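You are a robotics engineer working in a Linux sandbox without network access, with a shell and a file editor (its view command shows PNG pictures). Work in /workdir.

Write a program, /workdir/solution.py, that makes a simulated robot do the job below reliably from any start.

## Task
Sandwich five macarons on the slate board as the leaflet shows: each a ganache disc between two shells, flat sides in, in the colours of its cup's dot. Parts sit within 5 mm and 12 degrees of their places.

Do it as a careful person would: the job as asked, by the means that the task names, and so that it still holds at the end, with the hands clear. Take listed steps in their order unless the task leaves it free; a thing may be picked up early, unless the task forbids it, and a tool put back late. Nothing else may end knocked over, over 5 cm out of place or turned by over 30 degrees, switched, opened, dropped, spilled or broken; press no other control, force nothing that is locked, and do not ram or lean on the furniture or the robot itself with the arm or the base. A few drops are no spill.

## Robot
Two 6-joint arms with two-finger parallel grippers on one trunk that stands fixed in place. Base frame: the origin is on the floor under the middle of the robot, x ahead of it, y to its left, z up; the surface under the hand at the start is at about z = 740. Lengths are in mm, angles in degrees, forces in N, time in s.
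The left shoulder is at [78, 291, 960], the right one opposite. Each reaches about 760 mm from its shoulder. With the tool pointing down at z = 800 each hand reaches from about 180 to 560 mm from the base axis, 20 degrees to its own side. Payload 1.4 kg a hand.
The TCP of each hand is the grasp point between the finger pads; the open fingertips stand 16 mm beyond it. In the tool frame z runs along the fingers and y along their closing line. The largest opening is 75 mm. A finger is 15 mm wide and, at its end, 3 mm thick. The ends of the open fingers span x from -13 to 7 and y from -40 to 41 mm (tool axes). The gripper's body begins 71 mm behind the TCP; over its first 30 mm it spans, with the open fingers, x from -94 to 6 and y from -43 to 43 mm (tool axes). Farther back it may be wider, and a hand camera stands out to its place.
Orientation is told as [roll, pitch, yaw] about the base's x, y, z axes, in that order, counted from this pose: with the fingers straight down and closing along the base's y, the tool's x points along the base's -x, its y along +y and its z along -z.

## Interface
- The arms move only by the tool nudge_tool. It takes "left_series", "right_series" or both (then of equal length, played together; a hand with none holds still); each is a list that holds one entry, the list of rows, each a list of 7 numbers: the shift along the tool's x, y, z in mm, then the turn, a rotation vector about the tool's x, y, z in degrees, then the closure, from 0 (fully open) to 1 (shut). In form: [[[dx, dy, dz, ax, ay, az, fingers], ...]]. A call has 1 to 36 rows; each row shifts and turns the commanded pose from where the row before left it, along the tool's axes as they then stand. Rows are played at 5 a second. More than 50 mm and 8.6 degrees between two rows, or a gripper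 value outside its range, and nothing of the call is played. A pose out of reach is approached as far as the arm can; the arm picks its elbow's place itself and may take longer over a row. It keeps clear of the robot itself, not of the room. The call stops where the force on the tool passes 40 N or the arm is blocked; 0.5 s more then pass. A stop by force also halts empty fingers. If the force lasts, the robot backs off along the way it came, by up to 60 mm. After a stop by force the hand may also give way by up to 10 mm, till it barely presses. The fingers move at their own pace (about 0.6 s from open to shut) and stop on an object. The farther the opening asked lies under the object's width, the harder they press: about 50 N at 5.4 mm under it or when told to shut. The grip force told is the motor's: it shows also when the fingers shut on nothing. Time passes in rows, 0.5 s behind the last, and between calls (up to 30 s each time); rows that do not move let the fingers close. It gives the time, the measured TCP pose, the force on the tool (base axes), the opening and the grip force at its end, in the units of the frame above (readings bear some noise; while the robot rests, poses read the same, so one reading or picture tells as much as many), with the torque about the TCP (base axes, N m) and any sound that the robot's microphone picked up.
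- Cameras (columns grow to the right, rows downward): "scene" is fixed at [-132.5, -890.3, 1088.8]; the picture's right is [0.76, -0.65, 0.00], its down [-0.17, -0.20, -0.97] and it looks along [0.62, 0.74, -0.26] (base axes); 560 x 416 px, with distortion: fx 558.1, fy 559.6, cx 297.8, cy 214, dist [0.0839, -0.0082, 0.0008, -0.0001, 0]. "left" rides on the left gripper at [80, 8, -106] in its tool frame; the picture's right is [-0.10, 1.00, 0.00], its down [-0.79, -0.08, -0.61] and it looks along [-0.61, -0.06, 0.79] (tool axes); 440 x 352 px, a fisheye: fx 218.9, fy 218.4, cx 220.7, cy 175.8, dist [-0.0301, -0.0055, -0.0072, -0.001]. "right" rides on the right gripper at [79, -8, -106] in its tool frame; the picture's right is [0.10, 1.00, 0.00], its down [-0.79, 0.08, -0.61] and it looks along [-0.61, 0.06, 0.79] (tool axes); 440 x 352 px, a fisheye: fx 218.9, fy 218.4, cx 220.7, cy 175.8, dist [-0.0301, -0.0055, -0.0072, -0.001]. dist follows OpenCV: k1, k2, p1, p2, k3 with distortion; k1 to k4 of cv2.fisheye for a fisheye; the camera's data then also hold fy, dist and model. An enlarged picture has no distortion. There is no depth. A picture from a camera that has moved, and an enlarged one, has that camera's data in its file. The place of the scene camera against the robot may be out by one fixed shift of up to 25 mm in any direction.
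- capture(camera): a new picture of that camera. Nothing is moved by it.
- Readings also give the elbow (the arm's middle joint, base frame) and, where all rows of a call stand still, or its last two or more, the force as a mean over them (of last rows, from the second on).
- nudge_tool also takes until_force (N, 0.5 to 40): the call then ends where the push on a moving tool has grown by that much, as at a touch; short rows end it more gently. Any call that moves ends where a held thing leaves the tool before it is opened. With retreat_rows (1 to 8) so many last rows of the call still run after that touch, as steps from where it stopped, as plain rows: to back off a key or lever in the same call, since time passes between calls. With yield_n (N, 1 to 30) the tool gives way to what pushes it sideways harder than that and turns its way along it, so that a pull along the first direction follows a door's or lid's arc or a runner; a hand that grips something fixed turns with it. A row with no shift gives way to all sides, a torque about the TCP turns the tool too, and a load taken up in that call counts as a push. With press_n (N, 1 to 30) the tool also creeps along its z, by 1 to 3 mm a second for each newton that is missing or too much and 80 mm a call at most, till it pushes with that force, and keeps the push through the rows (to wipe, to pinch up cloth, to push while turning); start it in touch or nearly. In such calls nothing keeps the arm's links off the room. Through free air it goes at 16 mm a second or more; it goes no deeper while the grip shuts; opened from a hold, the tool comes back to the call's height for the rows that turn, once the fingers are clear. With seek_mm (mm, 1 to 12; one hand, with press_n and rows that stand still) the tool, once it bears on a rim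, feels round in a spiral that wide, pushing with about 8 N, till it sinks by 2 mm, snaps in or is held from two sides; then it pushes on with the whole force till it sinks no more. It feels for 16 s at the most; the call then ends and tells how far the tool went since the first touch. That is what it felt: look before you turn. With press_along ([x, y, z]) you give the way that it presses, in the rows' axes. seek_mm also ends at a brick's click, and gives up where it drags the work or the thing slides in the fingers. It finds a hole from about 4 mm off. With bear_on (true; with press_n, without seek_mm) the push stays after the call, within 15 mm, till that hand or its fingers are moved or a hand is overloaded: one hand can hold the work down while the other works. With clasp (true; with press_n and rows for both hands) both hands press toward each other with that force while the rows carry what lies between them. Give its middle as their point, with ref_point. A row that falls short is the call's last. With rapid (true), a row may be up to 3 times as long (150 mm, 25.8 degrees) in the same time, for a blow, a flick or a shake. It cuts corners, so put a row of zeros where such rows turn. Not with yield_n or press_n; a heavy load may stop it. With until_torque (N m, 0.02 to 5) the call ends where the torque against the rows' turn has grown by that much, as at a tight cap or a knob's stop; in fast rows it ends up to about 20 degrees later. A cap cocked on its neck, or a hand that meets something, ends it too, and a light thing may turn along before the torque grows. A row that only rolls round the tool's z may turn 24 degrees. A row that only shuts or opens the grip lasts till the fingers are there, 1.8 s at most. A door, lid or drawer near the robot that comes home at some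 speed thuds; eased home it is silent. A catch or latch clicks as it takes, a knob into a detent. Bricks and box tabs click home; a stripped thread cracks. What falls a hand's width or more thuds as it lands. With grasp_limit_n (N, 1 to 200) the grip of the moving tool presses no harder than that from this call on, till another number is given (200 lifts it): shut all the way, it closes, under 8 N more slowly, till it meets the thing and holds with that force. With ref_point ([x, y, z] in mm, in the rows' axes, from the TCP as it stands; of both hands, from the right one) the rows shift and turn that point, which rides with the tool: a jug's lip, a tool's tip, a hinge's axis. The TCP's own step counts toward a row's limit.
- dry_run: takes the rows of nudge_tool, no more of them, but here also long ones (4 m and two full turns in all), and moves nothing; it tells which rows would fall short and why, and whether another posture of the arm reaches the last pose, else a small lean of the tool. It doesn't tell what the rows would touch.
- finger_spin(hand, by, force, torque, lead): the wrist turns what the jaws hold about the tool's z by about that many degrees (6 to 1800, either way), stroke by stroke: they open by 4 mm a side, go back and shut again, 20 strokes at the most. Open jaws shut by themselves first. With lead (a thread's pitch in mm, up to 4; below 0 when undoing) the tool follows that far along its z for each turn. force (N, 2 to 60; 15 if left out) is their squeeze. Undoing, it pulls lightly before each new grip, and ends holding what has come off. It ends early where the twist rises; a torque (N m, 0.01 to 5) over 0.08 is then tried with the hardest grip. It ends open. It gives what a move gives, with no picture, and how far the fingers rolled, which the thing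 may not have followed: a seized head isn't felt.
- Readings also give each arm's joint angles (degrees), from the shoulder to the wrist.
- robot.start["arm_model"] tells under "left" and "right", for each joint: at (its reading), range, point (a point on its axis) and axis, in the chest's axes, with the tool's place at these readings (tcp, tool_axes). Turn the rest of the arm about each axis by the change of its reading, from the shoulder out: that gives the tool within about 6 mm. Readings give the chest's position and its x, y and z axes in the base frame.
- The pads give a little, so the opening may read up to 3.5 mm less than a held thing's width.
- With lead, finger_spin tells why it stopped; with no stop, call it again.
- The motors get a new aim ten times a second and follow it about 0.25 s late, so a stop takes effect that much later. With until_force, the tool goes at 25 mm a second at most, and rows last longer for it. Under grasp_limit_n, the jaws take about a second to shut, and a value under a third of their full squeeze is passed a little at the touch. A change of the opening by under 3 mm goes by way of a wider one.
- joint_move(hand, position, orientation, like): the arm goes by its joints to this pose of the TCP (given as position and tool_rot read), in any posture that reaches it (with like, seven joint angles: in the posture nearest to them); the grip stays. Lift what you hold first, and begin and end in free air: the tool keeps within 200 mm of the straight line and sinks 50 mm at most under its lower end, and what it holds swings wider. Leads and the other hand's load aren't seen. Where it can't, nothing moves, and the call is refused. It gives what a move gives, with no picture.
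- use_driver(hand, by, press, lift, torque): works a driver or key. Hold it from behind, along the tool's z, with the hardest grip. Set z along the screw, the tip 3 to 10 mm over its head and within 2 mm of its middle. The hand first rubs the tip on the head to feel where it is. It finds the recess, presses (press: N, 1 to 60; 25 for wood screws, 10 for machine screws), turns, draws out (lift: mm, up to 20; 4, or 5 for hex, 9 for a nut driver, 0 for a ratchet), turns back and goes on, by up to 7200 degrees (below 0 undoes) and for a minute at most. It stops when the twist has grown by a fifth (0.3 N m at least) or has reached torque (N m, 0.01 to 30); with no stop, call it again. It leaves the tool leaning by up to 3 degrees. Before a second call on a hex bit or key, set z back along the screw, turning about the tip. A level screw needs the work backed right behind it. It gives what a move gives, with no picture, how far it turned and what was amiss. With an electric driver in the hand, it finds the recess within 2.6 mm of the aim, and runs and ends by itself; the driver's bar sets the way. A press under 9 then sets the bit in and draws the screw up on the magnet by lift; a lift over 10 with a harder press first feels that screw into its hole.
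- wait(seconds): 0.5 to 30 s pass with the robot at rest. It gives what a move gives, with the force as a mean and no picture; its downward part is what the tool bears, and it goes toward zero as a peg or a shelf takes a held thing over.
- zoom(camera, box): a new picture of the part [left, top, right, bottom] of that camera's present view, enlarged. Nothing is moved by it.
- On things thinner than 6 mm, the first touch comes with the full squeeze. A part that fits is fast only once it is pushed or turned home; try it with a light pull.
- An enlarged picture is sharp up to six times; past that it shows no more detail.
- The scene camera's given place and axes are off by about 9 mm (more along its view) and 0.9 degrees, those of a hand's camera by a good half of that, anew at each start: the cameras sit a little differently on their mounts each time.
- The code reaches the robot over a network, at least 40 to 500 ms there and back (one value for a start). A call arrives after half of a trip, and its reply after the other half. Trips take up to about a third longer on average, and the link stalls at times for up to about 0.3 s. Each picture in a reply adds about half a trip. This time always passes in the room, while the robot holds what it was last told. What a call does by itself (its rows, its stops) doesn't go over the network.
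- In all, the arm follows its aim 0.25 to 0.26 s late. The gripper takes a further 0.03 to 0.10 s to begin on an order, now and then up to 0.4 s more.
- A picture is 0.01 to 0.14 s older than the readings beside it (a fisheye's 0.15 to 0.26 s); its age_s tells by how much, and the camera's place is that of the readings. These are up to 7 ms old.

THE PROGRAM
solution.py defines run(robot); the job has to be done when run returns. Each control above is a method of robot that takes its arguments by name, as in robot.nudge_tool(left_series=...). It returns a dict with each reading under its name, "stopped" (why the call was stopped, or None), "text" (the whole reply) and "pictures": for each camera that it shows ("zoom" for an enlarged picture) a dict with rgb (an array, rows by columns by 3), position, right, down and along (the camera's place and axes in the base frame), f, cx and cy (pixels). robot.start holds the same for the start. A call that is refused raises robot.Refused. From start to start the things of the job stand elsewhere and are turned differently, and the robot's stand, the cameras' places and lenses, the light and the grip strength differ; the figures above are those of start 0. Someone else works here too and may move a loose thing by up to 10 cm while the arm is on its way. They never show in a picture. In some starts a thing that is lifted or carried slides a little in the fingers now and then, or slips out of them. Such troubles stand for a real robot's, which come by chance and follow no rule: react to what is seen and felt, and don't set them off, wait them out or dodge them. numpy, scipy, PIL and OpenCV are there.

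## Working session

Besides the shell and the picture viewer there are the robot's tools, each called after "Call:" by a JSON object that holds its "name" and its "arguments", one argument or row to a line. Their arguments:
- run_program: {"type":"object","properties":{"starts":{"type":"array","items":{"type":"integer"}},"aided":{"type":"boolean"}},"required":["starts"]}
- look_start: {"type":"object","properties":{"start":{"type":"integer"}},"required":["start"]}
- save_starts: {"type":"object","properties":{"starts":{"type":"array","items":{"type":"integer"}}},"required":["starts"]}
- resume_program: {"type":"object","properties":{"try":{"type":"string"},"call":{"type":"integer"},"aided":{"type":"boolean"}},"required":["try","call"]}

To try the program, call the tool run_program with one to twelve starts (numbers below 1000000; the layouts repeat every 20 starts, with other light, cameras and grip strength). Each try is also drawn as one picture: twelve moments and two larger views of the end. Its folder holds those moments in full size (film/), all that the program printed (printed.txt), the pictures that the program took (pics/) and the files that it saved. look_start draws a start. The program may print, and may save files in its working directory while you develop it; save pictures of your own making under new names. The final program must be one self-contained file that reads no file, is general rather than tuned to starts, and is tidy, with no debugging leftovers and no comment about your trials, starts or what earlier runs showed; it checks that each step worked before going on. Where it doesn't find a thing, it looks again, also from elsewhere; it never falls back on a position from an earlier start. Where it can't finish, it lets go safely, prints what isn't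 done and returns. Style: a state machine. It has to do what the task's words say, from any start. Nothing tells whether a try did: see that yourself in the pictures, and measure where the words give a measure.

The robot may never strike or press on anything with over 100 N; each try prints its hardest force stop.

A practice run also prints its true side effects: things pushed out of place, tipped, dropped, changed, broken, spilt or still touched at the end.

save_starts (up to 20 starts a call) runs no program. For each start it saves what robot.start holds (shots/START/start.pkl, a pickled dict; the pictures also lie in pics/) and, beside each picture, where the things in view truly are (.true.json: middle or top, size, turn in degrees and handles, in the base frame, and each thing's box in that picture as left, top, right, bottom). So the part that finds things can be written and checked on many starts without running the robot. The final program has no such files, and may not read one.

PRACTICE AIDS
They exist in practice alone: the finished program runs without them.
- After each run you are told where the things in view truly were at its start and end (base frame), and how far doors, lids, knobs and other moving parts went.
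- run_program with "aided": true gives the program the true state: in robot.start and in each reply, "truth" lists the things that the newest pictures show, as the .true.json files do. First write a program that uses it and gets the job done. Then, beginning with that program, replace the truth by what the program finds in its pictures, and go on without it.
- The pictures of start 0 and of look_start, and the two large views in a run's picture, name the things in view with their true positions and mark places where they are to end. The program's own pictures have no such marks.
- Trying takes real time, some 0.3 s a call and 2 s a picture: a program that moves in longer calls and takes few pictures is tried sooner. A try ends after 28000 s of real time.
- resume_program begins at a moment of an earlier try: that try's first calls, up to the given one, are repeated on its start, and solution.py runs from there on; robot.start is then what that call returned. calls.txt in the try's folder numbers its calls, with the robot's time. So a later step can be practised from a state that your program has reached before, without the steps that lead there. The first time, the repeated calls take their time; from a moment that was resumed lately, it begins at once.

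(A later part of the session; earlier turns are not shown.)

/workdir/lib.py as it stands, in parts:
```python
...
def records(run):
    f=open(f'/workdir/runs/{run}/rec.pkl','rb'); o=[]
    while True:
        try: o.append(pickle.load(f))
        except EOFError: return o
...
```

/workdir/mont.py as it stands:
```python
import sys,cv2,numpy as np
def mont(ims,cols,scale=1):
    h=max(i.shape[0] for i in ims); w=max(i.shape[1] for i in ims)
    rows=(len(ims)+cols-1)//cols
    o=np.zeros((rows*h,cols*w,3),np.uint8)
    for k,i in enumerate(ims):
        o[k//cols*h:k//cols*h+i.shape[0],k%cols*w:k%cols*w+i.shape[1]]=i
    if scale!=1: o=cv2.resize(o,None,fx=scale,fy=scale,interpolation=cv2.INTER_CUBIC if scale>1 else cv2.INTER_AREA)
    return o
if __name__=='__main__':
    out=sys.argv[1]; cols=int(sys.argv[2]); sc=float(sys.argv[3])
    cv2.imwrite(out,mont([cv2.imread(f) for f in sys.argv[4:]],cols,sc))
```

```bash
cd /workdir && cat src/f_scene.py
```

```text
# --------------------------------------------------------------------- scene

@dataclass(eq=False)
class Cup:
    """A cup, the colours that its dot asks for, and the parts in it from the bottom up."""
    offset: float
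    shell: str
    ganache: str
    stack: list = field(default_factory=list)

    def colour_of(self, kind):
        return self.ganache if kind == 'ganache' else self.shell


@dataclass(eq=False)
class Part:
    kind: str
    cup: Cup
    centre: np.ndarray = None
    mark: Mark = None       # while it lies loose
    flat: float = 0.0       # from -1, seen dome up, to 1, seen flat side up

    @property
    def name(self):
        return self.cup.colour_of(self.kind)

    @property
    def placed(self):
        return self in self.cup.stack

    def __str__(self):
        return f'{self.name} ' + ('ganache' if self.kind == 'ganache' else f'{self.kind} shell')

    def put_at(self, centre):
        self.centre, self.mark = centre, Mark(at_height(centre, 0))

    def swap_with(self, twin):
        self.centre, twin.centre = twin.centre, self.centre
        self.mark, twin.mark = twin.mark, self.mark
        self.flat, twin.flat = 0.0, self.flat


def on_mark(mark, spot):
    """A spot of a mark's own frame in the base frame."""
    return mark.centre + spot @ turn(mark.yaw * UP).T


def off_mark(mark, point):
    """A point of the base frame in a mark's own frame."""
    return (point - mark.centre) @ turn(mark.yaw * UP)


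def board_spot(sort, offset):
    """A rim's or a dot's place in the board's frame, whose x axis runs through the cups."""
    return np.array([offset, -DOT_OFFSET if sort == 'dot' else 0.0, USUAL_Z[sort]])


def overlay(pairs, tolerance, allowed=lambda shift, yaw: 0.0):
    """The level motion that takes the most first points of these pairs onto their second points.

    Gives it as a mark, with the indexes of the pairs that it fits.  allowed rates the motions."""
    if len(pairs) < 2:
        return None, []
    a, b = (np.array([complex(*pair[k][:2]) for pair in pairs]) for k in (0, 1))
    i, j = np.triu_indices(len(pairs), 1)
    usable = (np.abs(a[i] - a[j]) > 30) & (np.abs(np.abs(a[i] - a[j]) - np.abs(b[i] - b[j])) < tolerance)
    i, j = i[usable], j[usable]
    spin = np.exp(1j * np.angle((b[i] - b[j]) / (a[i] - a[j])))
    moved = (a - (a[i] + a[j])[:, None] / 2) * spin[:, None] + (b[i] + b[j])[:, None] / 2
    votes = np.maximum(1 - (np.abs(moved - b) / tolerance) ** 2, 0).sum(1)
    votes = votes + allowed(np.abs(moved - a).mean(1), np.degrees(np.angle(spin)))
    if not len(votes) or votes.max() < 1:
        return None, []
    fits = np.nonzero(np.abs(moved[votes.argmax()] - b) < tolerance)[0]
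    a, b = a[fits], b[fits]
    spin = np.exp(1j * np.angle(np.sum((b - b.mean()) * np.conj(a - a.mean()))))
    shift = b.mean() - a.mean() * spin
    return Mark(np.array([shift.real, shift.imag, 0.0]), float(np.degrees(np.angle(spin)))), fits


def gather(views, slack):
    """Sort the blobs of these views into things: a mark for each, with its (view, blob) finds."""
    things = {}
    for view in views:
        blobs = find_blobs(view, slack)
        pairs = [(blob, mark) for blob in blobs for mark, ((_, first), *_) in things.items()
                 if blob.sort == first.sort and akin(blob.colour, first.colour)
                 and gap(blob.centre, mark.centre) < 300 * slack]
        motion, _ = overlay([(blob.centre, mark.centre) for blob, mark in pairs], 60 * slack,
                            lambda shift, yaw: -shift / 40 - np.abs(yaw) / 8)
        view.sightings = []
        for blob in blobs:
            place = at_height(blob.centre if motion is None else on_mark(motion, blob.centre), 0)
            near = [mark for other, mark in pairs if other is blob and gap(place, mark.centre) < 70 * slack]
            mark = min(near, key=lambda m: gap(place, m.centre), default=Mark(place))
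            things.setdefault(mark, []).append((view, blob))
            view.sightings.append(rough_sighting(view, blob, mark))
    return things


def sharpest_first(finds):
    return sorted(finds, key=lambda find: -find[0].pixels_per_mm(find[1].centre))


def find_leaflet(views):
    """The middle of the leaflet's lower edge and the way its back faces: a light sheet's width on the dark table."""
    step = 3.0
    xs, ys = np.arange(200, 800, step), np.arange(-700, 350, step)
    plane = np.stack(np.broadcast_arrays(xs, ys[:, None], TABLE_Z), -1)
    layers = []
    for view in views:
        pixels = view.pixels(plane)
        layers.append((np.log(view.colours(pixels).mean(2) + 10).astype(np.float32),
                       np.pad(view.shows(pixels)[4:-4, 4:-4], 4).astype(np.float32)))
    width = int(2 * LEAFLET_HALF_WIDTH / step)
    best, middle = (0.45, None), np.array([len(xs), len(ys)]) / 2
    for yaw in range(-36, 37, 2):
        warp = cv2.getRotationMatrix2D(middle, yaw, 1)
        rise, seen = 0, 0.05
        for layer in layers:
            light, shown = (cv2.warpAffine(image, warp, (len(xs), len(ys))) for image in layer)
            both = cv2.erode(shown, np.ones((1, 9)), borderValue=0) > 0.99
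            change = cv2.blur(np.roll(light, -2, 1) - np.roll(light, 2, 1), (3, 1))
            rise, seen = rise + np.clip(change / 0.6, 0, 1) * both, seen + both
        edge = (rise / seen).astype(np.float32)
        ends = cv2.blur(edge, (1, 12))
        score = cv2.blur(edge, (1, width), borderType=cv2.BORDER_CONSTANT)
        score -= 0.4 * sum(np.roll(ends, way * (width // 2 + 8), 0) for way in (1, -1))
        row, column = np.unravel_index(score.argmax(), score.shape)
        if score[row, column] > best[0]:
            x, y = cv2.invertAffineTransform(warp) @ [column, row, 1] * step + [xs[0], ys[0]]
            best = score[row, column], Mark(np.array([x, y, 0.0]), float(yaw))
    dbg('leaflet', best)  #dbg
    return best[1]


def is_sound(sighting, view, guess, reach, least_share):
    """Whether an outline fit really found a thing of the right size near the guess."""
    if sighting is None or sighting.share < least_share or sighting.agreement < LEAST_AGREEMENT:
        return False
    centre, surprise = sighting.centre_at(view, guess[2])
    return gap(centre, guess) < 1.6 * reach and abs(surprise) < 5


def looks_like(rgb, name):
    """Whether no other colour of its sort fits clearly better."""
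    rivals = SHELL_COLOURS if name in SHELL_COLOURS else GANACHE_COLOURS
    return unlikeness(rgb, name) < min(3.5, 1.0 + min(unlikeness(rgb, rival) for rival in rivals))


def sight_part(view, part, guess, reach, least_share=0.45):
    """The part's sighting near a guess, if its size and colour are right."""
    sighting = fit_outline(view, part.kind, guess, reach)
    sound = is_sound(sighting, view, guess, reach, least_share) and looks_like(sighting.colour, part.name)
    return sighting if sound else None


def flat_evidence(finds):
    """From -1 for a disc that these views show dome up to 1 for one flat side up."""
    votes = 0.0
    for view, blob in finds:
        sighting = fit_outline(view, 'lower', blob.centre, 6)
        if is_sound(sighting, view, blob.centre, 6, 0.45):
            votes += flatness(view, sighting.centre_at(view, blob.centre[2])[0], sighting.colour)
    return float(np.clip(votes, -1, 1))


class Scene:
    """What is known of the leaflet, the board and the parts."""

    def __init__(self):
        self.leaflet = self.board = self.board_mark = None
        self.cups, self.parts = [], []
        self.free_spots = []

    def place_of(self, part):
        return on_mark(self.board, np.array([part.cup.offset, 0.0, STACK_Z[part.kind]]))

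    def known_parts(self):
        return [part for part in self.parts if part.centre is not None]

    def twin_of(self, part):
        """The other shell of this one's colour, if it lies loose."""
        return next((other for other in self.parts if other.name == part.name and other is not part and other.mark), None)

    def block_out(self, view, but=()):
        view.block_out([(part.kind, part.centre) for part in self.known_parts() if part not in but])

    def _on_table(self, things):
        """Leave out what only seems to lie there: the leaflet's print and the neighbours' things."""
        def plausible(mark):
            behind, aside, _ = off_mark(self.leaflet, mark.centre)
            return abs(aside) < 560 and (behind < 0 or abs(aside) > LEAFLET_HALF_WIDTH)
        return {mark: finds for mark, finds in things.items() if plausible(mark)}

    def read_board(self, things, views):
        """Find the board for the first time and read its dots."""
        pairs = [(board_spot(finds[0][1].sort, offset), mark.centre) for offset in CUP_OFFSETS
                 for mark, finds in self._on_table(things).items() if finds[0][1].sort != 'disc']
        board, fits = overlay(pairs, 8)
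        if len(fits) < 6 or np.ptp([pairs[i][0][0] for i in fits]) < np.ptp(CUP_OFFSETS):
            return False
        rings, cores = [], []
        for offset in CUP_OFFSETS:
            dot = on_mark(board, board_spot('dot', offset))
            readings = []
            for view in sorted(views, key=lambda v: -v.pixels_per_mm(dot)):
                sighting = fit_outline(view, 'dot', dot, 6)
                if len(readings) < 4 and is_sound(sighting, view, dot, 6, 0.7):
                    readings.append([view.colour_around(sighting.centre(view), radius) for radius in (9.5, 2)])
            readings = [reading for reading in readings if all(colour is not None for colour in reading)]
            if not readings:
                return False
            rings.append([ring for ring, _ in readings])
            cores.append([core for _, core in readings])
        self.cups = [Cup(*cup) for cup in zip(CUP_OFFSETS, name_each(rings, SHELL_COLOURS),
                                              name_each(cores, GANACHE_COLOURS))]
        self.parts = [Part(kind, cup) for kind in LAYERS for cup in self.cups]
        self.board, self.board_mark = board, Mark(board.centre, board.yaw)
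        return True

    def find_board(self, view):
        """Look for the board anew, by its rims, its dots and what is stacked on it."""
        view.block_out()
        pairs, coloured = [], []
        for blob in find_blobs(view, 0.2):
            for cup in self.cups:
                if blob.sort == 'disc' and cup.stack and looks_like(blob.colour, cup.stack[-1].name):
                    top = view.on_plane(view.pixels(blob.centre), cup.stack[-1].centre[2])
                    pairs.append((board_spot('rim', cup.offset), top))
                elif blob.sort == 'rim' or blob.sort == 'dot' and looks_like(blob.colour, cup.shell):
                    pairs.append((board_spot(blob.sort, cup.offset), blob.centre))
                else:
                    continue
                coloured.append(blob.sort != 'rim')
        board, fits = overlay(pairs, 7)
        if len(fits) < 3 or not any(coloured[i] for i in fits):
            return False
        if max(gap(on_mark(board, pairs[i][0]), on_mark(self.board, pairs[i][0])) for i in fits) > 5:
            self._shift_board(board)
            self.board_mark = Mark(board.centre, board.yaw)
        return True

    def _shift_board(self, board):
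        for part in self.parts:
            if part.placed:
                part.centre = on_mark(board, off_mark(self.board, part.centre))
        self.board = board

    def support_under(self, view, blob):
        """The height of what a loose disc lies on: a stack, the slate, a light tray or the dark table."""
        for top in (top for cup in self.cups for top in cup.stack[-1:]):
            z = top.centre[2] + HALF_HEIGHT[top.kind]
            if gap(view.on_plane(view.pixels(blob.centre), z + 5), top.centre) < 20:
                return z
        x, y, _ = off_mark(self.board, blob.centre)
        if abs(x) < BOARD_HALF_SIZE[0] and abs(y - BOARD_MIDDLE) < BOARD_HALF_SIZE[1]:
            return SLATE_Z
        ground = view.colour_around(blob.centre, 0.75 * blob.width)
        return TABLE_Z if ground is not None and ground.mean() < 0.55 * np.percentile(view.rgb, 97) else TRAY_Z

    def find_parts(self, things, wanted):
        """Tell which of these things the wanted parts are; gives those that were found."""
        others = [part.centre for part in self.known_parts() if part not in wanted]
        discs = [(mark, finds, flat_evidence(finds)) for mark, finds in self._on_table(things).items()
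                 if finds[0][1].sort == 'disc' and all(gap(mark.centre, centre) > 20 for centre in others)]
        costs = np.zeros((len(wanted), len(discs)))
        for column, (mark, finds, flat) in enumerate(discs):
            blobs = [blob for _, blob in sharpest_first(finds)[:5]]
            for row, part in enumerate(wanted):
                costs[row, column] = (np.mean([unlikeness(blob.colour, part.name) for blob in blobs])
                                      + abs(np.median([blob.width for blob in blobs]) - DIAMETER[part.kind]) / 4
                                      + max(-FLAT_UP[part.kind] * flat, 0) + 1 / len(finds)
                                      + (0 if part.centre is None else min(gap(part.centre, mark.centre) / 150, 1)))
        found = []
        for row, column in zip(*linear_sum_assignment(np.minimum(costs, 5))):
            part, (mark, finds, flat) = wanted[row], discs[column]
            dbg('  find', part, mark.centre, '%.2f %.2f' % (costs[row, column], flat))  #dbg
            if costs[row, column] < 5:
                view, blob = sharpest_first(finds)[0]
                z = (TRAY_Z if part.centre is None else self.support_under(view, blob)) + HALF_HEIGHT[part.kind]
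                part.put_at(view.on_plane(view.pixels(at_height(mark.centre, USUAL_Z['disc'])), z))
                part.flat = flat
                found.append(part)
        return found

    def find_strays(self, view, seen, wanted):
        """Look in a wide picture for this part, and for the others that aren't where they were."""
        view.block_out()
        strays = [part for part in self.known_parts() if part is wanted or part.mark and part not in seen
                  and view.pixels_per_mm(part.centre) > 0.7 and view.shows(view.ring(part.centre, 24)).all()]
        self.block_out(view, but=strays)
        return wanted in self.find_parts(gather([copy(view)], 0.18), strays)

    def sight(self, view, reach):
        """Measure the board and the parts in a picture, where they are expected."""
        self.block_out(view)
        found = [(sight_part(view, part, part.centre, reach), part.mark, part.centre[2] * UP)
                 for part in self.parts if part.mark is not None]
        found += [(sight_part(view, top, top.centre, reach), self.board_mark, off_mark(self.board, top.centre))
                  for cup in self.cups for top in cup.stack[-1:]]
        for cup, sort in itertools.product(self.cups, ('dot', 'rim')):
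            spot = board_spot(sort, cup.offset)
            sighting = fit_outline(view, sort, on_mark(self.board, spot), reach)
            if is_sound(sighting, view, on_mark(self.board, spot), reach, 0.3):
                found.append((sighting, self.board_mark, spot))
        view.sightings = [replace(sighting, mark=mark, spot=spot) for sighting, mark, spot in found if sighting]

    def adopt_marks(self):
        self.board = Mark(self.board_mark.centre, self.board_mark.yaw)
        for part in self.parts:
            if part.mark is not None:
                part.centre = at_height(part.mark.centre, part.centre[2])

    def observe(self, hand, view):
        """Learn from a picture taken at work.  Gives the loose parts that it confirms, and whether it confirms the board."""
        self.sight(view, 5)
        hand.model.learn(view)
        places = [(sighting, sighting.centre_at(view, sighting.spot[2])[0]) for sighting in view.sightings]
        seen = []
        for part, (sighting, centre) in itertools.product(self.parts, places):
            if sighting.mark is part.mark:
                seen.append(part)
                if view.pixels_per_mm(centre) > 1.2:
                    part.centre = centre
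                    part.flat = np.clip(part.flat + flatness(view, centre, sighting.colour), -1, 1)
                    if gap(centre, part.mark.centre) > 2.5:
                        part.put_at(centre)
        dbg('  obs', ['%s %.1f' % (p.name[:3] + p.kind[0], p.flat) for p in seen], len(places), 'drift', view.drift[3:], 'z', np.array([s.centre(view)[2] - s.spot[2] for s, _ in places]))  #dbg
        return seen, self._confirm_board(view, [(s.spot, centre) for s, centre in places if s.mark is self.board_mark])

    def _confirm_board(self, view, pairs):
        """Fit the board to pairs of a spot on it and where that was seen."""
        board, fits = overlay(pairs, 2.5)
        if len(fits) < 3 or not self._colours_agree(view, board):
            return False
        misses = np.array([pairs[i][1] - on_mark(self.board_mark, pairs[i][0]) for i in fits])
        dbg('  board', len(fits), 'of', len(pairs), misses.mean(0), misses.std(0))  #dbg
        if np.linalg.norm(misses, axis=1).max() < 3:
            board = Mark(self.board_mark.centre + misses.mean(0) * [1, 1, 0], self.board_mark.yaw)
        else:
            self.board_mark = Mark(board.centre, board.yaw)
        self._shift_board(board)
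        return True

    def _colours_agree(self, view, board):
        """Guards against taking one cup for its neighbour."""
        colours = [(view.colour_around(on_mark(board, board_spot('dot', cup.offset)), 9.5, SLATE_Z), cup.shell)
                   for cup in self.cups]
        votes = [looks_like(colour, name) for colour, name in colours if colour is not None]
        return 2 * sum(votes) >= len(votes)
```

```bash
cd /workdir && cat src/h_job.py; cat harness.py build.py
```

```text
# ------------------------------------------------------------- state machine

class State(Enum):
    SURVEY = auto()
    CHOOSE = auto()
    APPROACH = auto()
    GRASP = auto()
    CARRY = auto()
    AIM = auto()
    SET_DOWN = auto()
    RELEASE = auto()
    CHECK = auto()
    SEEK_PART = auto()
    SEEK_BOARD = auto()
    TURN_BACK = auto()
    INSPECT = auto()
    WIND_UP = auto()
    DONE = auto()


class Job:
    """Each state is a method that does one step, checks it and names the next state."""

    def __init__(self, robot):
        self.robot = robot
        self.right, self.left = Hand(robot, 'right'), Hand(robot, 'left')
        self.scene = Scene()
        self.planner = Planner(self.scene, [self.right, self.left])
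        self.hand = None            # the one that is away from its parking place
        self.transfer = None
        self.yaw = 0.0
        self.grip = None            # the held part's middle from the fingertips, in tool axes
        self.origin = None          # where the held part lay
        self.tries = Counter()
        self.inspected = set()      # cups
        self.given_up = {}          # cup: why

    def run(self):
        state = State.SURVEY
        while state is not State.DONE:
            dbg('==', state.name, self.transfer and str(self.transfer.part))  #dbg
            try:
                state = getattr(self, state.name.lower())()
            except self.robot.Refused as refusal:
                print(f'The robot refused a call: {refusal}')
                state = State.DONE if state is State.WIND_UP else State.WIND_UP
        self.report()

    def report(self):
        if not self.scene.parts:
            print('Not done: the board and the parts were not found.')
        for part in self.scene.parts:
            if not part.placed:
                print(f'Not done: the {part} is not in its place; {self.given_up.get(part.cup, "the work broke off")}.')

    # -- helpers

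    @property
    def part(self):
        return self.transfer.part

    def too_often(self, what, limit):
        """Counts a try at something and tells whether it was one too many."""
        self.tries[what] += 1
        return self.tries[what] > limit

    def give_up(self, part, why):
        self.given_up[part.cup] = f'the {part} {why}'
        return State.CHOOSE

    def travel(self, goal):
        """Go to a stance by a free way.  If that fails, the planner will shun the stance."""
        route = self.planner.route(self.hand, goal, self.transfer and self.part)
        if route is not None and self.hand.move(route):
            return True
        self.planner.failed.append((self.hand, goal))
        return False

    def take_turn(self, hand):
        """Park the other hand before this one works."""
        if self.hand not in (None, hand):
            self.hand.set_opening(FULL_OPENING)
            if not (self.scene.parts and self.travel(self.hand.park)):
                self.hand.move([self.hand.stance().at(self.hand.park.tip[2]), self.hand.park])
        self.hand = hand

    def rise(self):
        stance = self.hand.stance()
        return stance.tip[2] > HOVER_Z - 5 or self.hand.move([stance.at(HOVER_Z)], pace=0.5)

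    def holds_part(self):
        return self.hand.closure == 1 and -6 < self.hand.opening - DIAMETER[self.part.kind] < 3

    def lost_part(self):
        """The fingers are empty; the part lies somewhere below them."""
        self.grip = None
        self.part.centre = at_height(self.hand.pose()[0], TRAY_Z + HALF_HEIGHT[self.part.kind])
        self.inspected.clear()
        return State.SEEK_PART

    def goal(self):
        """The spot on a tray, or the place in the cup, drawn halfway to the part that it will lie on."""
        if self.transfer.spot is not None:
            return self.transfer.spot
        place = self.scene.place_of(self.part)
        return at_height(np.mean([place] + [below.centre for below in self.part.cup.stack[-1:]], 0), place[2])

    def grasp_stance(self):
        pitch = self.transfer.pitch
        return Stance(grasp_tip(self.part.kind, self.part.centre, self.yaw, pitch), self.yaw, pitch)

    def release_stance(self, above):
        pitch = self.transfer.pitch
        return Stance(self.goal() + above * UP - attitude(self.yaw, pitch) @ self.grip, self.yaw, pitch)

    def held_centre(self):
        tip, rot = self.hand.pose()
        return tip + rot @ self.grip

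    def observe(self, close_up=True):
        """Take a picture; gives it, the loose parts that it confirms and whether it confirms the board."""
        view = self.hand.look(close_up)
        if self.grip is not None:
            self.part.centre = self.held_centre()
        return view, *self.scene.observe(self.hand, view)

    def sight_held(self, view):
        """The held part's sighting; it may have slid in the fingers."""
        view.block_out()
        rot, expected = self.hand.pose()[1], self.held_centre()
        for slide in (0, 5, -5, 10):
            sighting = fit_outline(view, self.part.kind, expected + rot @ [-slide, 0, 0], 5)
            if sighting and sighting.share > 0.33 and sighting.agreement > 0.65:
                dbg('  held', self.grip, 'miss', rot.T @ (sighting.centre(view) - expected), '%.2f %.2f' % (sighting.share, sighting.agreement), slide)  #dbg
                return sighting
        dbg('  held: not seen')  #dbg
        return None

    def measure_grip(self, view):
        """Weigh where the part is seen in the fingers against where it was thought to be."""
        sighting = self.sight_held(view)
        if sighting is not None:
            rot = self.hand.pose()[1]
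            weights = sighting.weights @ view.rot.T @ rot
            normal, miss = weights.T @ weights, (sighting.centre(view) - self.held_centre()) @ rot
            self.grip = self.grip + np.linalg.solve(normal + np.diag(1 / GRIP_SPREAD ** 2), normal @ miss)

    # -- states

    def survey(self):
        """Look round with both hands, calibrate them, and find the leaflet, the board and the parts."""
        if self.too_often('survey', 3):
            return State.WIND_UP
        scene, hands = self.scene, (self.right, self.left)
        elsewhere = (self.tries['survey'] - 1) * np.array([-15.0, 25.0, 15.0])
        scene.cups, scene.parts = [], []
        self.take_turn(self.left)
        self.look_round(self.right, FIRST_LOOKS, elsewhere)
        self.register((0.3, 0.2))
        scene.leaflet = find_leaflet(self.right.model.survey)
        if scene.leaflet is None:
            return State.SURVEY
        for hand in hands:
            self.look_round(hand, CLOSE_LOOKS[hand.side], elsewhere + (scene.leaflet.centre - NEAR_LEAFLET) * [1, 0.6, 0])
        things = self.register((0.3, 0.2, 0.15))
        views = self.right.model.survey + self.left.model.survey
        if any(hand.model.fingertips is None for hand in hands) or not scene.read_board(things, views):
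            return State.SURVEY
        if len(scene.find_parts(things, scene.parts)) < len(scene.parts) and self.tries['survey'] < 2:
            return State.SURVEY
        for reach in (7, 4, 3):
            for view in views:
                scene.sight(view, reach)
            for hand in hands:
                hand.model.solve((10, 5, 3, 3))
            scene.adopt_marks()
        scene.leaflet = find_leaflet(self.right.model.survey) or scene.leaflet
        dbg([(c.shell, c.ganache) for c in scene.cups], scene.board, [h.model.flaws for h in hands])  #dbg
        return State.CHOOSE

    def look_round(self, hand, stances, shift):
        self.take_turn(hand)
        model = hand.model
        for numbers in stances:
            stance = stance_of(*numbers)
            hand.move([replace(stance, tip=stance.tip + shift)], rest=2)
            model.survey.append(hand.look())
            if stance.pitch >= 25:
                model.survey.append(hand.look(close_up=True))
        close_ups = [view for view in model.survey if view.fisheye is None]
        model.fingertips = find_fingertips(close_ups, model.mount_pos, model.mount_rot)

    def register(self, slacks):
        """Calibrate both hands roughly from the round things in their pictures; gives those things."""
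        views = self.right.model.survey + self.left.model.survey
        for slack in slacks:
            for view in views:
                view.block_out()
            things = gather(views, slack)
            self.right.model.solve()
            self.left.model.solve()
        return things

    def choose(self):
        """Take the lowest layer that isn't complete, and in it the part that is easiest to bring."""
        waiting = [part for part in self.scene.parts if not part.placed and part.cup not in self.given_up]
        if not waiting:
            return State.INSPECT
        layer = [part for part in waiting if part.kind == waiting[0].kind]
        transfers = [self.planner.transfer(part) for part in layer if part.centre is not None]
        transfers = [transfer for transfer in transfers if transfer is not None]
        if not transfers:
            return self.give_up(layer[0], 'was not found' if layer[0].centre is None else 'is out of reach')
        last = self.transfer and self.part
        transfer = min(transfers, key=lambda t: t.cost + (t.hand is not self.hand) - 2 * (t.part is last))
        dbg('  plan', transfer.part, transfer.hand.side, transfer.pitch, transfer.spot, transfer.cost)  #dbg
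        if self.too_often(transfer.part, 10):
            return self.give_up(transfer.part, 'could not be brought there')
        self.take_turn(transfer.hand)
        self.transfer = transfer
        return State.APPROACH

    def approach(self):
        """Bring the open fingers just over the part, looking at it on the way down."""
        hand, part = self.hand, self.part
        self.yaw = self.planner.best_yaw(hand, part, part.centre, self.transfer.pitch)
        hand.set_opening(DIAMETER[part.kind] + OPEN_BY)
        if self.yaw is None or not self.travel(self.grasp_stance().at(HOVER_Z)):
            return State.CHOOSE
        if part not in self.observe()[1]:
            return State.SEEK_PART
        if norm(part.centre - self.scene.place_of(part)) < GOOD_WITHIN:
            return State.CHECK
        over = self.grasp_stance().at(part.centre[2] + HALF_HEIGHT[part.kind] + 5)
        if not hand.move([over], pace=0.4):
            self.planner.failed.append((hand, over))
            self.rise()
            return State.CHOOSE
        if part not in self.observe()[1]:
            return State.SEEK_PART
        twin, wanted = self.scene.twin_of(part), FLAT_UP[part.kind]
        if wanted * part.flat < max(wanted * twin.flat if twin else 0, 0) - 0.4:
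            self.rise()
            if twin is None:
                return self.give_up(part, 'lies the wrong side up')
            part.swap_with(twin)
            return State.CHOOSE
        return State.GRASP

    def grasp(self):
        """Go down round the part, shut gently and lift it."""
        hand, part, stance = self.hand, self.part, self.grasp_stance()
        hand.ease_down(stance)
        miss = hand.pose()[0] - stance.tip
        if norm(miss[:2]) > 3.5 or miss[2] > 3:
            self.planner.failed.append((hand, stance))
            self.rise()
            return State.CHOOSE
        hand.grip(0)
        if not self.holds_part():
            hand.grip(DIAMETER[part.kind] + OPEN_BY)
            return State.SEEK_PART
        tip, rot = hand.pose()
        self.grip, self.origin, part.mark = (part.centre - tip) @ rot * [1, 0, 1], part.centre, None
        if abs(part.centre[2] - HALF_HEIGHT[part.kind] - TRAY_Z) < 1:
            self.scene.free_spots.append(at_height(part.centre, TRAY_Z))
        return State.CARRY

    def carry(self):
        """Lift the part and bring it over its goal."""
        self.rise()
        self.yaw = self.planner.best_yaw(self.hand, self.part, self.goal(), self.transfer.pitch)
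        arrived = self.holds_part() and self.yaw is not None and self.travel(self.release_stance(0).at(HOVER_Z))
        if not self.holds_part():
            return self.lost_part()
        if not arrived:
            return State.TURN_BACK if self.yaw is None or self.too_often(('carry', self.part), 3) else State.CARRY
        return State.AIM

    def aim(self):
        """See the goal and the part in the fingers, from high up and from just over it."""
        for last in (False, True):
            view, _, board_seen = self.observe()
            self.measure_grip(view)
            if self.transfer.spot is None and not board_seen:
                return State.SEEK_BOARD
            moved = last or self.hand.move([self.release_stance(10)], pace=0.4)
            if not self.holds_part():
                return self.lost_part()
            if not moved:
                self.planner.failed.append((self.hand, self.release_stance(0)))
                return State.TURN_BACK if self.too_often(('carry', self.part), 3) else State.CARRY
        return State.SET_DOWN

    def set_down(self):
        """Lower the part till it rests, and see whether it rests in the right place; if not, lift it a little."""
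        hand, part = self.hand, self.part
        hand.ease_down(self.release_stance(-1))
        if not self.holds_part():
            return self.lost_part()
        view, _, board_seen = self.observe()
        sighting = self.sight_held(view)
        part.centre = at_height(self.held_centre(), self.goal()[2])
        if sighting is not None:
            part.centre = sighting.centre_at(view, self.goal()[2])[0]
        dbg('  rests', part.centre - self.goal(), 'by grip', self.held_centre() - self.goal(), board_seen)  #dbg
        if self.transfer.spot is not None or gap(part.centre, self.goal()) < AIM_WITHIN or self.too_often(('set', part), 3):
            return State.RELEASE
        tip, rot = hand.pose()
        self.grip = (part.centre - tip) @ rot
        hand.move([hand.stance().at(tip[2] + 7)])
        return State.SET_DOWN

    def release(self):
        """Open and lift the empty fingers."""
        self.hand.grip(DIAMETER[self.part.kind] + 10)
        self.grip = None
        self.part.put_at(self.part.centre)
        self.rise()
        return State.CHECK

    def check(self):
        """See that the part lies where it should; if not, it counts as loose again."""
        part = self.part
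        _, seen, board_seen = self.observe()
        if part not in seen:
            return State.SEEK_PART
        if self.transfer.spot is not None:
            return State.CHOOSE
        if not board_seen:
            return State.SEEK_BOARD
        off = gap(part.centre, self.scene.place_of(part))
        dbg('  check', part.centre - self.scene.place_of(part), part.flat, true_offset(part))  #dbg
        if off < GOOD_WITHIN or off < ALLOWED and self.too_often(('mend', part), 2):
            part.mark = None
            part.cup.stack.append(part)
        return State.CHOOSE

    def seek_part(self):
        """Look for a part that isn't where it was thought to be, from one place after another."""
        scene, part = self.scene, self.part
        self.rise()
        self.hand.set_opening(FULL_OPENING)
        for hand, stance in self.planner.lookouts(part.centre, self.hand):
            self.take_turn(hand)
            self.travel(stance)
            view, seen, board_seen = self.observe(close_up=False)
            if not board_seen:
                scene.find_board(view)
            if part in seen or scene.find_strays(view, seen, part):
                return State.CHOOSE
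        return self.give_up(part, 'was lost from sight')

    def seek_board(self):
        """Look for the board, which isn't where it was thought to be."""
        hand, holding = self.hand, self.grip is not None
        self.rise()
        if not self.too_often(('board', self.part), 4):
            for other, stance in self.planner.lookouts(self.scene.place_of(self.part), hand):
                if holding and other is not hand:
                    continue
                self.take_turn(other)
                self.travel(replace(stance, pitch=self.transfer.pitch) if holding else stance)
                if holding and not self.holds_part():
                    return self.lost_part()
                if self.scene.find_board(other.look()):
                    return State.CARRY if holding else State.SEEK_PART
        self.give_up(self.part, 'could not be aimed at its cup')
        return State.TURN_BACK if holding else State.CHOOSE

    def turn_back(self):
        """The goal can't be had with this hold: bring the part back to where it lay."""
        if self.transfer.spot is self.origin:
            return State.WIND_UP
        self.transfer.spot = self.origin
        self.tries['carry', self.part] = 0
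        return State.CARRY

    def inspect(self):
        """Look once more at the top of every stack."""
        cup = next((cup for cup in self.scene.cups if cup.stack and cup not in self.inspected), None)
        if cup is None:
            return State.WIND_UP
        self.inspected.add(cup)
        transfer = self.planner.transfer(cup.stack[-1])
        if transfer is None:
            return State.INSPECT
        self.take_turn(transfer.hand)
        self.transfer = replace(transfer, spot=None)
        self.yaw = self.planner.best_yaw(self.hand, self.part, self.part.centre, transfer.pitch)
        if not self.travel(self.grasp_stance().at(HOVER_Z + 15)):
            return State.INSPECT
        cup.stack.pop().put_at(self.part.centre)
        return State.CHECK

    def wind_up(self):
        """Put down what is still held, and park."""
        if self.grip is not None and self.holds_part():
            self.hand.ease_down(self.hand.stance().at(TABLE_Z))
            self.hand.grip(DIAMETER[self.part.kind] + 10)
        if self.hand is not None:
            self.rise()
            self.take_turn(None)
        return State.DONE


def run(robot):
    Job(robot).run()


# ---- development harness
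import pickle as _pickle, time as _time, traceback as _tb
np.set_printoptions(suppress=True, linewidth=200, precision=1)
_LOG = open('log.txt', 'w'); _REC = []
def dbg(*a):
    print(*a, file=_LOG); _LOG.flush()
class Recorder:
    def __init__(s, robot):
        s.robot, s.start, s.Refused = robot, robot.start, robot.Refused
        s.f = open('rec.pkl', 'wb'); _pickle.dump(('start', {}, robot.start), s.f); s.n = 0
    def __getattr__(s, name):
        def call(**kw):
            r = getattr(s.robot, name)(**kw); s.n += 1
            _pickle.dump((name, kw, r), s.f); s.f.flush()
            if r.get('pictures'):
                dbg(' pic', s.n, name, kw.get('camera'))
                TRUTH[:] = r.get('truth') or []
            return r
        return call
TRUTH = []
def true_offset(part):
    B = [t for t in TRUTH if 'slate' in t['name']]
    if not B: return ''
    place = on_mark(Mark(at_height(B[0]['centre'], 0), B[0]['yaw']), np.array([part.cup.offset, 13.5, STACK_Z[part.kind]]))
    T = sorted((t for t in TRUTH if t['name'].startswith(part.name)), key=lambda t: norm(t['centre'] - place))
    return 'TRUE', T and (T[0]['centre'] - place, T[0]['tilt'])
_run = run
def run(robot):
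    t0 = _time.time(); c0 = _time.process_time()
    try:
        _run(Recorder(robot))
    except Exception:
        dbg(_tb.format_exc()); print(_tb.format_exc()[-600:])
    dbg('real', _time.time() - t0, 'cpu', _time.process_time() - c0, 'ended', _time.ctime())
import glob,sys
src=''.join(open(f).read() for f in sorted(glob.glob('/workdir/src/*.py')))
if len(sys.argv)>1 and sys.argv[1]=='final':
    src=''.join(l for l in src.splitlines(True) if not l.rstrip().endswith('#dbg'))
else:
    src+=''.join(open(f).read() for f in sys.argv[1:])+open('/workdir/harness.py').read()
compile(src,'solution.py','exec'); open('/workdir/solution.py','w').write(src); print(len(src.splitlines()),'lines')
```

```bash
cd /workdir && cat lib.py ev.py ds2.py show.py pics.py t26.py; ls runs ds; ls runs/012_start15 | head -20
```

```text
import pickle,glob,sys,json,time
exec(''.join(open(f).read() for f in sorted(glob.glob('/workdir/src/*.py'))))
from mont import mont
np.set_printoptions(suppress=True,linewidth=200,precision=2)
def raw_view(pic,side,R=None,p=None,opening=75.):
    v=View(pic,None,opening); Rc=Rotation.from_matrix(np.array([pic['right'],pic['down'],pic['along']]).T).as_matrix()
    v.rot=Rc if R is None else R; v.pos=np.array(pic['position']) if p is None else p
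    s=1 if side=='left' else -1
    Rm=Rotation.from_matrix(np.array([[-0.098*s,0.995,0],[-0.787,-0.078*s,-0.612],[-0.609,-0.06*s,0.791]]).T).as_matrix()
    Rt=v.rot@Rm.T; pt=v.pos-Rt@CAMERA_MOUNT[side]; v.Rm=Rm
    v.gripper=[pt+((c+[0,opening/2,0])*[1,sg,1])@Rt.T for c in FINGER_ENDS for sg in(1,-1)]+[pt+GRIPPER_BODY@Rt.T]
    v.block_out(); return v
def dbg(*a):
    if VERBOSE: print(*a)
VERBOSE=False
TRUTH=[]
def records(run):
    f=open(f'/workdir/runs/{run}/rec.pkl','rb'); o=[]
    while True:
        try: o.append(pickle.load(f))
        except EOFError: return o
class Stub:
    class Refused(Exception): pass
    def __init__(s,start): s.start=start
def start_of(n): return pickle.load(open(f'/workdir/shots/{n}/start.pkl','rb'))
def true_offset(p): return ''
from lib import *
import glob,os
def load(pat='012*'):
    for f in sorted(glob.glob(f'/workdir/ds/{pat}.pkl')):
        last=None
        for o in pickle.load(open(f,'rb')):
            v=View.__new__(View); v.__dict__.update(o['v']); o['view']=v
            if last is not None and o['state'] in('APPROACH','SEEK_PART') and any(norm(v.pos-p)<6 for p in last): continue
            last=(last or [])+[v.pos]; v.rgb=v.rgb.astype(np.float32); yield o
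def crop(v,c,size=120,r=32):
    p=v.pixels(c); s=size/2/(r*v.pixels_per_mm(c))
    M=np.array([[-s,0,size/2+s*p[0]],[0,-s,size/2+s*p[1]]])
    return cv2.warpAffine(v.rgb[...,::-1].astype(np.uint8),M,(size,size),flags=cv2.INTER_CUBIC),lambda q:q@M[:,:2].T+M[:,2]
def label(im,t,y=10): cv2.putText(im,t,(2,y),0,.36,(255,255,255),2); cv2.putText(im,t,(2,y),0,.36,(0,0,0),1)
def sheet(ims,cols=10,name='v/a.png'):
    while len(ims)%cols: ims.append(0*ims[0])
    cv2.imwrite(name,np.vstack([np.hstack(ims[i:i+cols]) for i in range(0,len(ims),cols)]))
def cases(pat='012*'):
    for o in load(pat):
        v=o['view']; tip=o['pose'][0]
        if v.fisheye is not None: continue
        v.block_out([(k,c) for k,_,c,_ in o['T'] if k in LAYERS])
        for k,n,c,t in o['T']:
            if k not in LAYERS or v.shows(v.ring(c,20),v.level(c)).mean()<.6 or gap(c,tip)>85: continue
            held=o['state'] in('AIM','SET_DOWN') and norm(c-tip)<11 and o['target'][0]==n
            if not held and any(gap(c,d)<15 and 3<d[2]-c[2]<22 and kk in LAYERS for kk,_,d,_ in o['T']): continue
            yield o,v,k,n,c,t,('held' if held and o['state']=='AIM' else 'rest' if held else 'tray' if c[2]<752 else 'stack')
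if __name__=='__main__':
    rng=np.random.default_rng(0); S={}; ims=[]
    for o,v,k,n,c,t,w in cases(sys.argv[2] if len(sys.argv)>2 else '012*'):
        g=c+np.r_[rng.normal(0,1.3,2),0]; s=fit_outline(v,k,g,5); el=np.degrees(np.arctan2(v.pos[2]-c[2],gap(v.pos,c)))
        why='none' if s is None else ('' if s.share>.33 and s.agreement>.65 else 'agr') if w in('held','rest') else 'agr' if s.agreement<LEAST_AGREEMENT else 'snd' if not is_sound(s,v,g,5,.45) else 'col' if not looks_like(s.colour,n) else ''
        key=(w,k if k!='ganache' else n,'' if el>28 else 'graze'); e=None
        if not why:
            f=heading(bearing(c-v.pos)); e=s.centre_at(v,c[2])[0]-c; e=np.array([e@f,e@np.cross(UP,f),s.centre(v)[2]-c[2]])
        S.setdefault(key,[]).append((why,e))
        if (why or norm(e[:2])>2.5) and sys.argv[1:] and any(a in ' '.join(key) for a in sys.argv[1].split(',')):
            im,f=crop(v,c,160)
            if s: [cv2.circle(im,tuple(int(a) for a in p),0,(255,0,255),1) for p in f(outline(v,k,s.centre(v))[1])]
            label(im,'%s:%d %s t%d e%d'%(o['run'][9:],o['n'],why or 'off%.1f'%norm(e[:2]),t,el)); label(im,'%s %s '%(w,k[0])+('%.2f %.2f z%.1f'%(s.share,s.agreement,s.centre(v)[2]-c[2]) if s else ''),155); ims.append(im)
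    for key in sorted(S):
        E=np.array([e for w,e in S[key] if not w]).reshape(-1,3)
        print(' '.join(key).ljust(22),len(S[key]),dict(Counter(w for w,e in S[key] if w)),*((E.mean(0).round(1),E.std(0).round(1)) if len(E) else ()))
    if ims: print(len(ims)); sheet(ims[::len(ims)//48+1],8)
# dataset from an aided run: survey replayed, then every picture with the truth mapped into my frame
from lib import *
import lib
class Replay:
    class Refused(Exception): pass
    def __init__(s,R): s.R=R; s.start=R[0][2]; s.n=0
    def __getattr__(s,name):
        def call(**kw):
            s.n+=1; assert s.R[s.n][0]==name,(s.n,name,s.R[s.n][0]); return s.R[s.n][2]
        return call
def things_of(T,known):
    for t in T:
        if t['size'][0]<50:
            k='ganache' if 'ganache' in t['name'] else 'lower' if t['tilt']>90 else 'upper'
            c=np.array(t['centre'],float); c[2]+={759:.4,760:-.3,778:-.3,768:.3,769:-.3}.get(c[2],0)
            known[k,t['name'].split()[0]]=(c,min(t['tilt'],180-t['tilt']))
        elif 'slate' in t['name']: known['board']=Mark(at_height(t['centre'],0),t['yaw'])
    B=known['board']
    return [(*k,*v) for k,v in known.items() if k!='board']+[(s,s,on_mark(B,board_spot(s,o)+[0,13.5,0]),0) for s in('rim','dot') for o in CUP_OFFSETS]
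for run in sys.argv[1:]:
    R=records(run); rob=Replay(R); job=Job(rob)
    while job.survey() is State.SURVEY: pass
    known={}
    for r in R[:rob.n+1]:
        if r[2].get('truth'):
            try: T=things_of(r[2]['truth'],known)
            except KeyError: pass
    P=[(c,p.centre) for k,n,c,_ in T for p in job.scene.known_parts() if p.name==n and gap(c,p.centre)<60]
    M=overlay(P,6)[0]; out=[]; st=None; n0=rob.n
    for l in open(f'runs/{run}/log.txt'):
        if l.startswith('=='): st=l.split()
        if not l.startswith(' pic') or (n:=int(l.split()[1]))<=n0: continue
        h=getattr(job,l.split()[3]); h._note(next(R[i][2] for i in range(n,0,-1) if R[i][0]=='nudge_tool')); rob.n=n-1
        v=h.look(l.split()[2]=='zoom'); T=[(k,nm,on_mark(M,c),t) for k,nm,c,t in things_of(R[n][2]['truth'],known)]
        for reach in(7,4):
            v.block_out([(k,c) for k,_,c,_ in T if k in LAYERS]); res=[]
            for k,nm,c,t in T:
                if c[2]<751 or k not in LAYERS:
                    s=fit_outline(v,k,c,reach)
                    if is_sound(s,v,c,reach,.5): res.append((s.centre_at(v,c[2])[0]-c,v.pixels_per_mm(c)**2))
            if res: T=[(k,nm,c+np.average([r[0] for r in res],0,[r[1] for r in res])*[1,1,0],t) for k,nm,c,t in T]
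        out.append(dict(n=n,run=run,state=st[1],target=tuple(st[2:4]),side=h.side,pose=h.pose(),T=T,refs=len(res),v=dict(v.__dict__,rgb=v.rgb.astype(np.uint8),sightings=[],cover=None)))
    pickle.dump(out,open(f'ds/{run}.pkl','wb')); print(run,len(out))
from ev import *
ims=[]
for a in sys.argv[1:]:
    run,ns=a.split(':'); ns=list(map(int,ns.split(',')))
    for o in pickle.load(open('ds/%s.pkl'%run.replace('_','_start'),'rb')):
        if o['n'] in ns:
            v=View.__new__(View); v.__dict__.update(o['v']); im=v.rgb[...,::-1].copy()
            for k,n,c,t in o['T']:
                if (c-v.pos)@v.rot[:,2]>30: cv2.polylines(im,[outline(v,k,c)[1].astype(np.int32)],True,(255,0,255))
            label(im,'%s %d refs %d'%(run,o['n'],o['refs'])); ims.append(cv2.resize(im,(440,352),interpolation=cv2.INTER_AREA))
sheet(ims,3)
from lib import *
def picno(run,state,pat):
    st=None; o=[]
    for l in open(f'runs/{run}/log.txt'):
        if l.startswith('=='): st=l.split()
        elif l.startswith(' pic') and st[1]==state and pat in ' '.join(st[2:]): o.append(int(l.split()[1]))
    return o
def image(R,n): return list(R[n][2]['pictures'].values())[0]['rgb']
if __name__=='__main__':
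    ims=[]; C={}
    for a in sys.argv[1:]:
        run,state,pat,i=a.split(':'); run=run.replace('_','_start'); R=C.setdefault(run,None) or records(run); C[run]=R
        n=picno(run,state,pat)[int(i)]; im=image(R,n)[...,::-1].copy(); print(a,n,im.shape)
        im=cv2.resize(im,(440,352),interpolation=cv2.INTER_AREA); cv2.putText(im,f'{a} {n}',(3,14),0,.45,(0,255,255),1); ims.append(im)
    while len(ims)%3: ims.append(0*ims[0])
    cv2.imwrite('v/a.png',np.vstack([np.hstack(ims[i:i+3]) for i in range(0,len(ims),3)]))
from lib import *
np.set_printoptions(precision=1)
def story(run,pat,kinds=('AIM','SET_DOWN','CHECK','RELEASE')):
    R=records(run); st=None
    for l in open(f'runs/{run}/log.txt'):
        if l.startswith('=='): st=l.split(); continue
        if st is None or pat not in ' '.join(st[2:]) or st[1] not in kinds: continue
        if l.startswith(' pic'):
            n=int(l.split()[1]); T=R[n][2]['truth']; B=[t for t in T if 'slate' in t['name']]
            if not B: continue
            M=Mark(at_height(B[0]['centre'],0),B[0]['yaw']); me=min((t for t in T if t['name'].startswith(st[2])),key=lambda t:gap(t['centre'],M.centre),default=None)
            if me: print(st[1],n,[(t['name'][:5],t['centre'],t['tilt']) for t in T if t['size'][0]<50 and gap(t['centre'],me['centre'])<25])
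        elif st[1]!='AIM' and not l.startswith(('  obs','  board')): print('   ',l.rstrip()[:120].replace("{'until_force': 12}",''))
story(sys.argv[1],sys.argv[2])
ds:
009_start0.pkl
009_start13.pkl
009_start6.pkl
009_start8.pkl
012_start0.pkl
012_start13.pkl
012_start15.pkl
012_start3.pkl
012_start6.pkl
012_start8.pkl

runs:
002_start6
003_start0
004_start1
004_start4
005_start7
006_start1
007_start13
008_start0
008_start13
008_start15
008_start3
008_start6
008_start8
009_start0
009_start13
009_start6
009_start8
010_start0
010_start6
011_start13
012_start0
012_start13
012_start15
012_start3
012_start6
012_start8
calls.txt
film
film.png
log.txt
pics
printed.txt
rec.pkl
solution.py
```

```bash
cd /workdir && cat t29.py; echo; grep -n "^==" runs/012_start15/log.txt | awk '{k=$3 substr($4,1,1); if(k!=p){printf "\n%s:",k; p=k}; printf " %s",substr($2,1,3)}'; echo; python3 - <<'E'
from lib import *
R=records('012_start15')
for i in range(220,232):
    n,kw,r=R[i]
    print(i,n,{k:(len(v[0]) if 'series' in k else v) for k,v in kw.items()},r.get('clock'),[ (k,p.get('age_s')) for k,p in r.get('pictures',{}).items()], r.get('text','')[:0])
print(R[224][2]['text']); print(R[225][2]['text'])
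E
```

```text
from ev import *
from scipy.optimize import least_squares
O={o['n']:o for o in pickle.load(open('ds/012_start15.pkl','rb'))}
R=records('012_start15')
for n in (225,227,229,231,233,235):
    o=O[n]; v=View.__new__(View); v.__dict__.update(o['v']); v.rgb=v.rgb.astype(np.float32); v.block_out()
    B=[b for b in find_blobs(v,.6) if b.sort=='disc']
    T=[(k,nm,c) for k,nm,c,t in O[231]['T'] if k in LAYERS]
    print(n,v.pos,[(min(SHELL_COLOURS,key=lambda s:unlikeness(b.colour,s))[:3],b.centre[:2].round().tolist(),round(b.width)) for b in B])
    print('    truth',[(t['name'][:3],t['centre']) for t in R[n][2]['truth'] if t['name'][:3] in('gre','bro') ])


None: SUR SUR CHO
yellowl: APP GRA CAR AIM SET SET SET SET REL CHE SEE CHO APP SEE CHO APP SEE CHO APP SEE CHO APP SEE CHO APP SEE CHO APP SEE CHO APP SEE CHO APP SEE CHO APP SEE CHO CHO
bluel: APP GRA CAR AIM SET SET REL CHE CHO
purplel: APP GRA CAR AIM SET SET REL CHE SEE CHO APP SEE CHO APP SEE CHO APP CHE CHO
greenl: APP SEE CHO APP SEE CHO APP SEE CHO APP SEE CHO APP SEE CHO APP SEE CHO APP GRA CAR AIM SEE TUR CAR AIM SET REL CHE CHO
brownl: APP SEE CHO APP SEE CHO APP SEE CHO APP SEE CHO APP SEE CHO APP SEE CHO APP SEE CHO APP SEE CHO APP SEE CHO APP SEE CHO CHO
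vanillag: APP GRA CAR AIM SET REL CHE CHO
raspberryg: APP GRA CAR AIM SET REL CHE CHO
blueu: APP SEE CHO APP GRA CAR AIM SET SET REL CHE CHO
purpleu: APP SEE CHO APP SEE CHO APP GRA CAR AIM SET REL CHE CHO APP GRA CAR AIM SET REL CHE CHO INS CHE CHO INS
blueu: CHE CHO INS WIN
220 nudge_tool {'right_series': 3} 319.4 [] 
221 zoom {'camera': 'right', 'box': [110, 70, 330, 246]} None [('zoom', 0.17)] 
222 zoom {'camera': 'right', 'box': [110, 70, 330, 246]} None [('zoom', 0.162)] 
223 nudge_tool {'right_series': 12} 323.6 [] 
224 nudge_tool {'left_series': 21} 328.6 [] 
225 zoom {'camera': 'left', 'box': [110, 70, 330, 246]} None [('zoom', 0.196)] 
226 nudge_tool {'left_series': 4} 330.2 [] 
227 capture {'camera': 'left'} None [('left', 0.189)] 
228 nudge_tool {'left_series': 4} 332.4 [] 
229 zoom {'camera': 'left', 'box': [110, 70, 330, 246]} None [('zoom', 0.197)] 
230 nudge_tool {'left_series': 3} 333.9 [] 
231 capture {'camera': 'left'} None [('left', 0.207)] 
clock: 328.6
left_position: [598.6, 39.4, 830.1]
left_tool_rot: [-1.8, -28.4, -26.3]
left_wrist_force: [-3.0, 0.7, -0.5]
left_ft_torque: [0.0, -0.02, -0.01]
left_grip_width: 54.0
left_grasp_force: 0.1
left_joint angles: [25.2, 72.5, 0.0, 26.0, 53.2, 87.7, -1.0]
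left_elbow: [306.0, 184.0, 1038.9]
right_position: [274.6, -455.2, 984.2]
right_tool_rot: [-1.6, -2.4, -33.4]
right_wrist_force: [1.0, -1.5, 0.3]
right_ft_torque: [0.03, -0.01, -0.01]
right_grip_width: 75.0
right_grasp_force: 0.0
right_joint angles: [-34.7, 5.7, 0.0, 97.3, 74.6, 91.5, -1.2]
right_elbow: [98.2, -325.9, 1223.1]
left joints allow a turn about the tool's z of: [120.0, -120.0]
chest position: [-0.1, -0.1, 960.0]
chest axes: [[1.0, 0.0, 0.0], [0.0, 1.0, 0.0], [0.0, 0.0, 1.0]]
1.62 times; it has an f, cx and cy of its own
```

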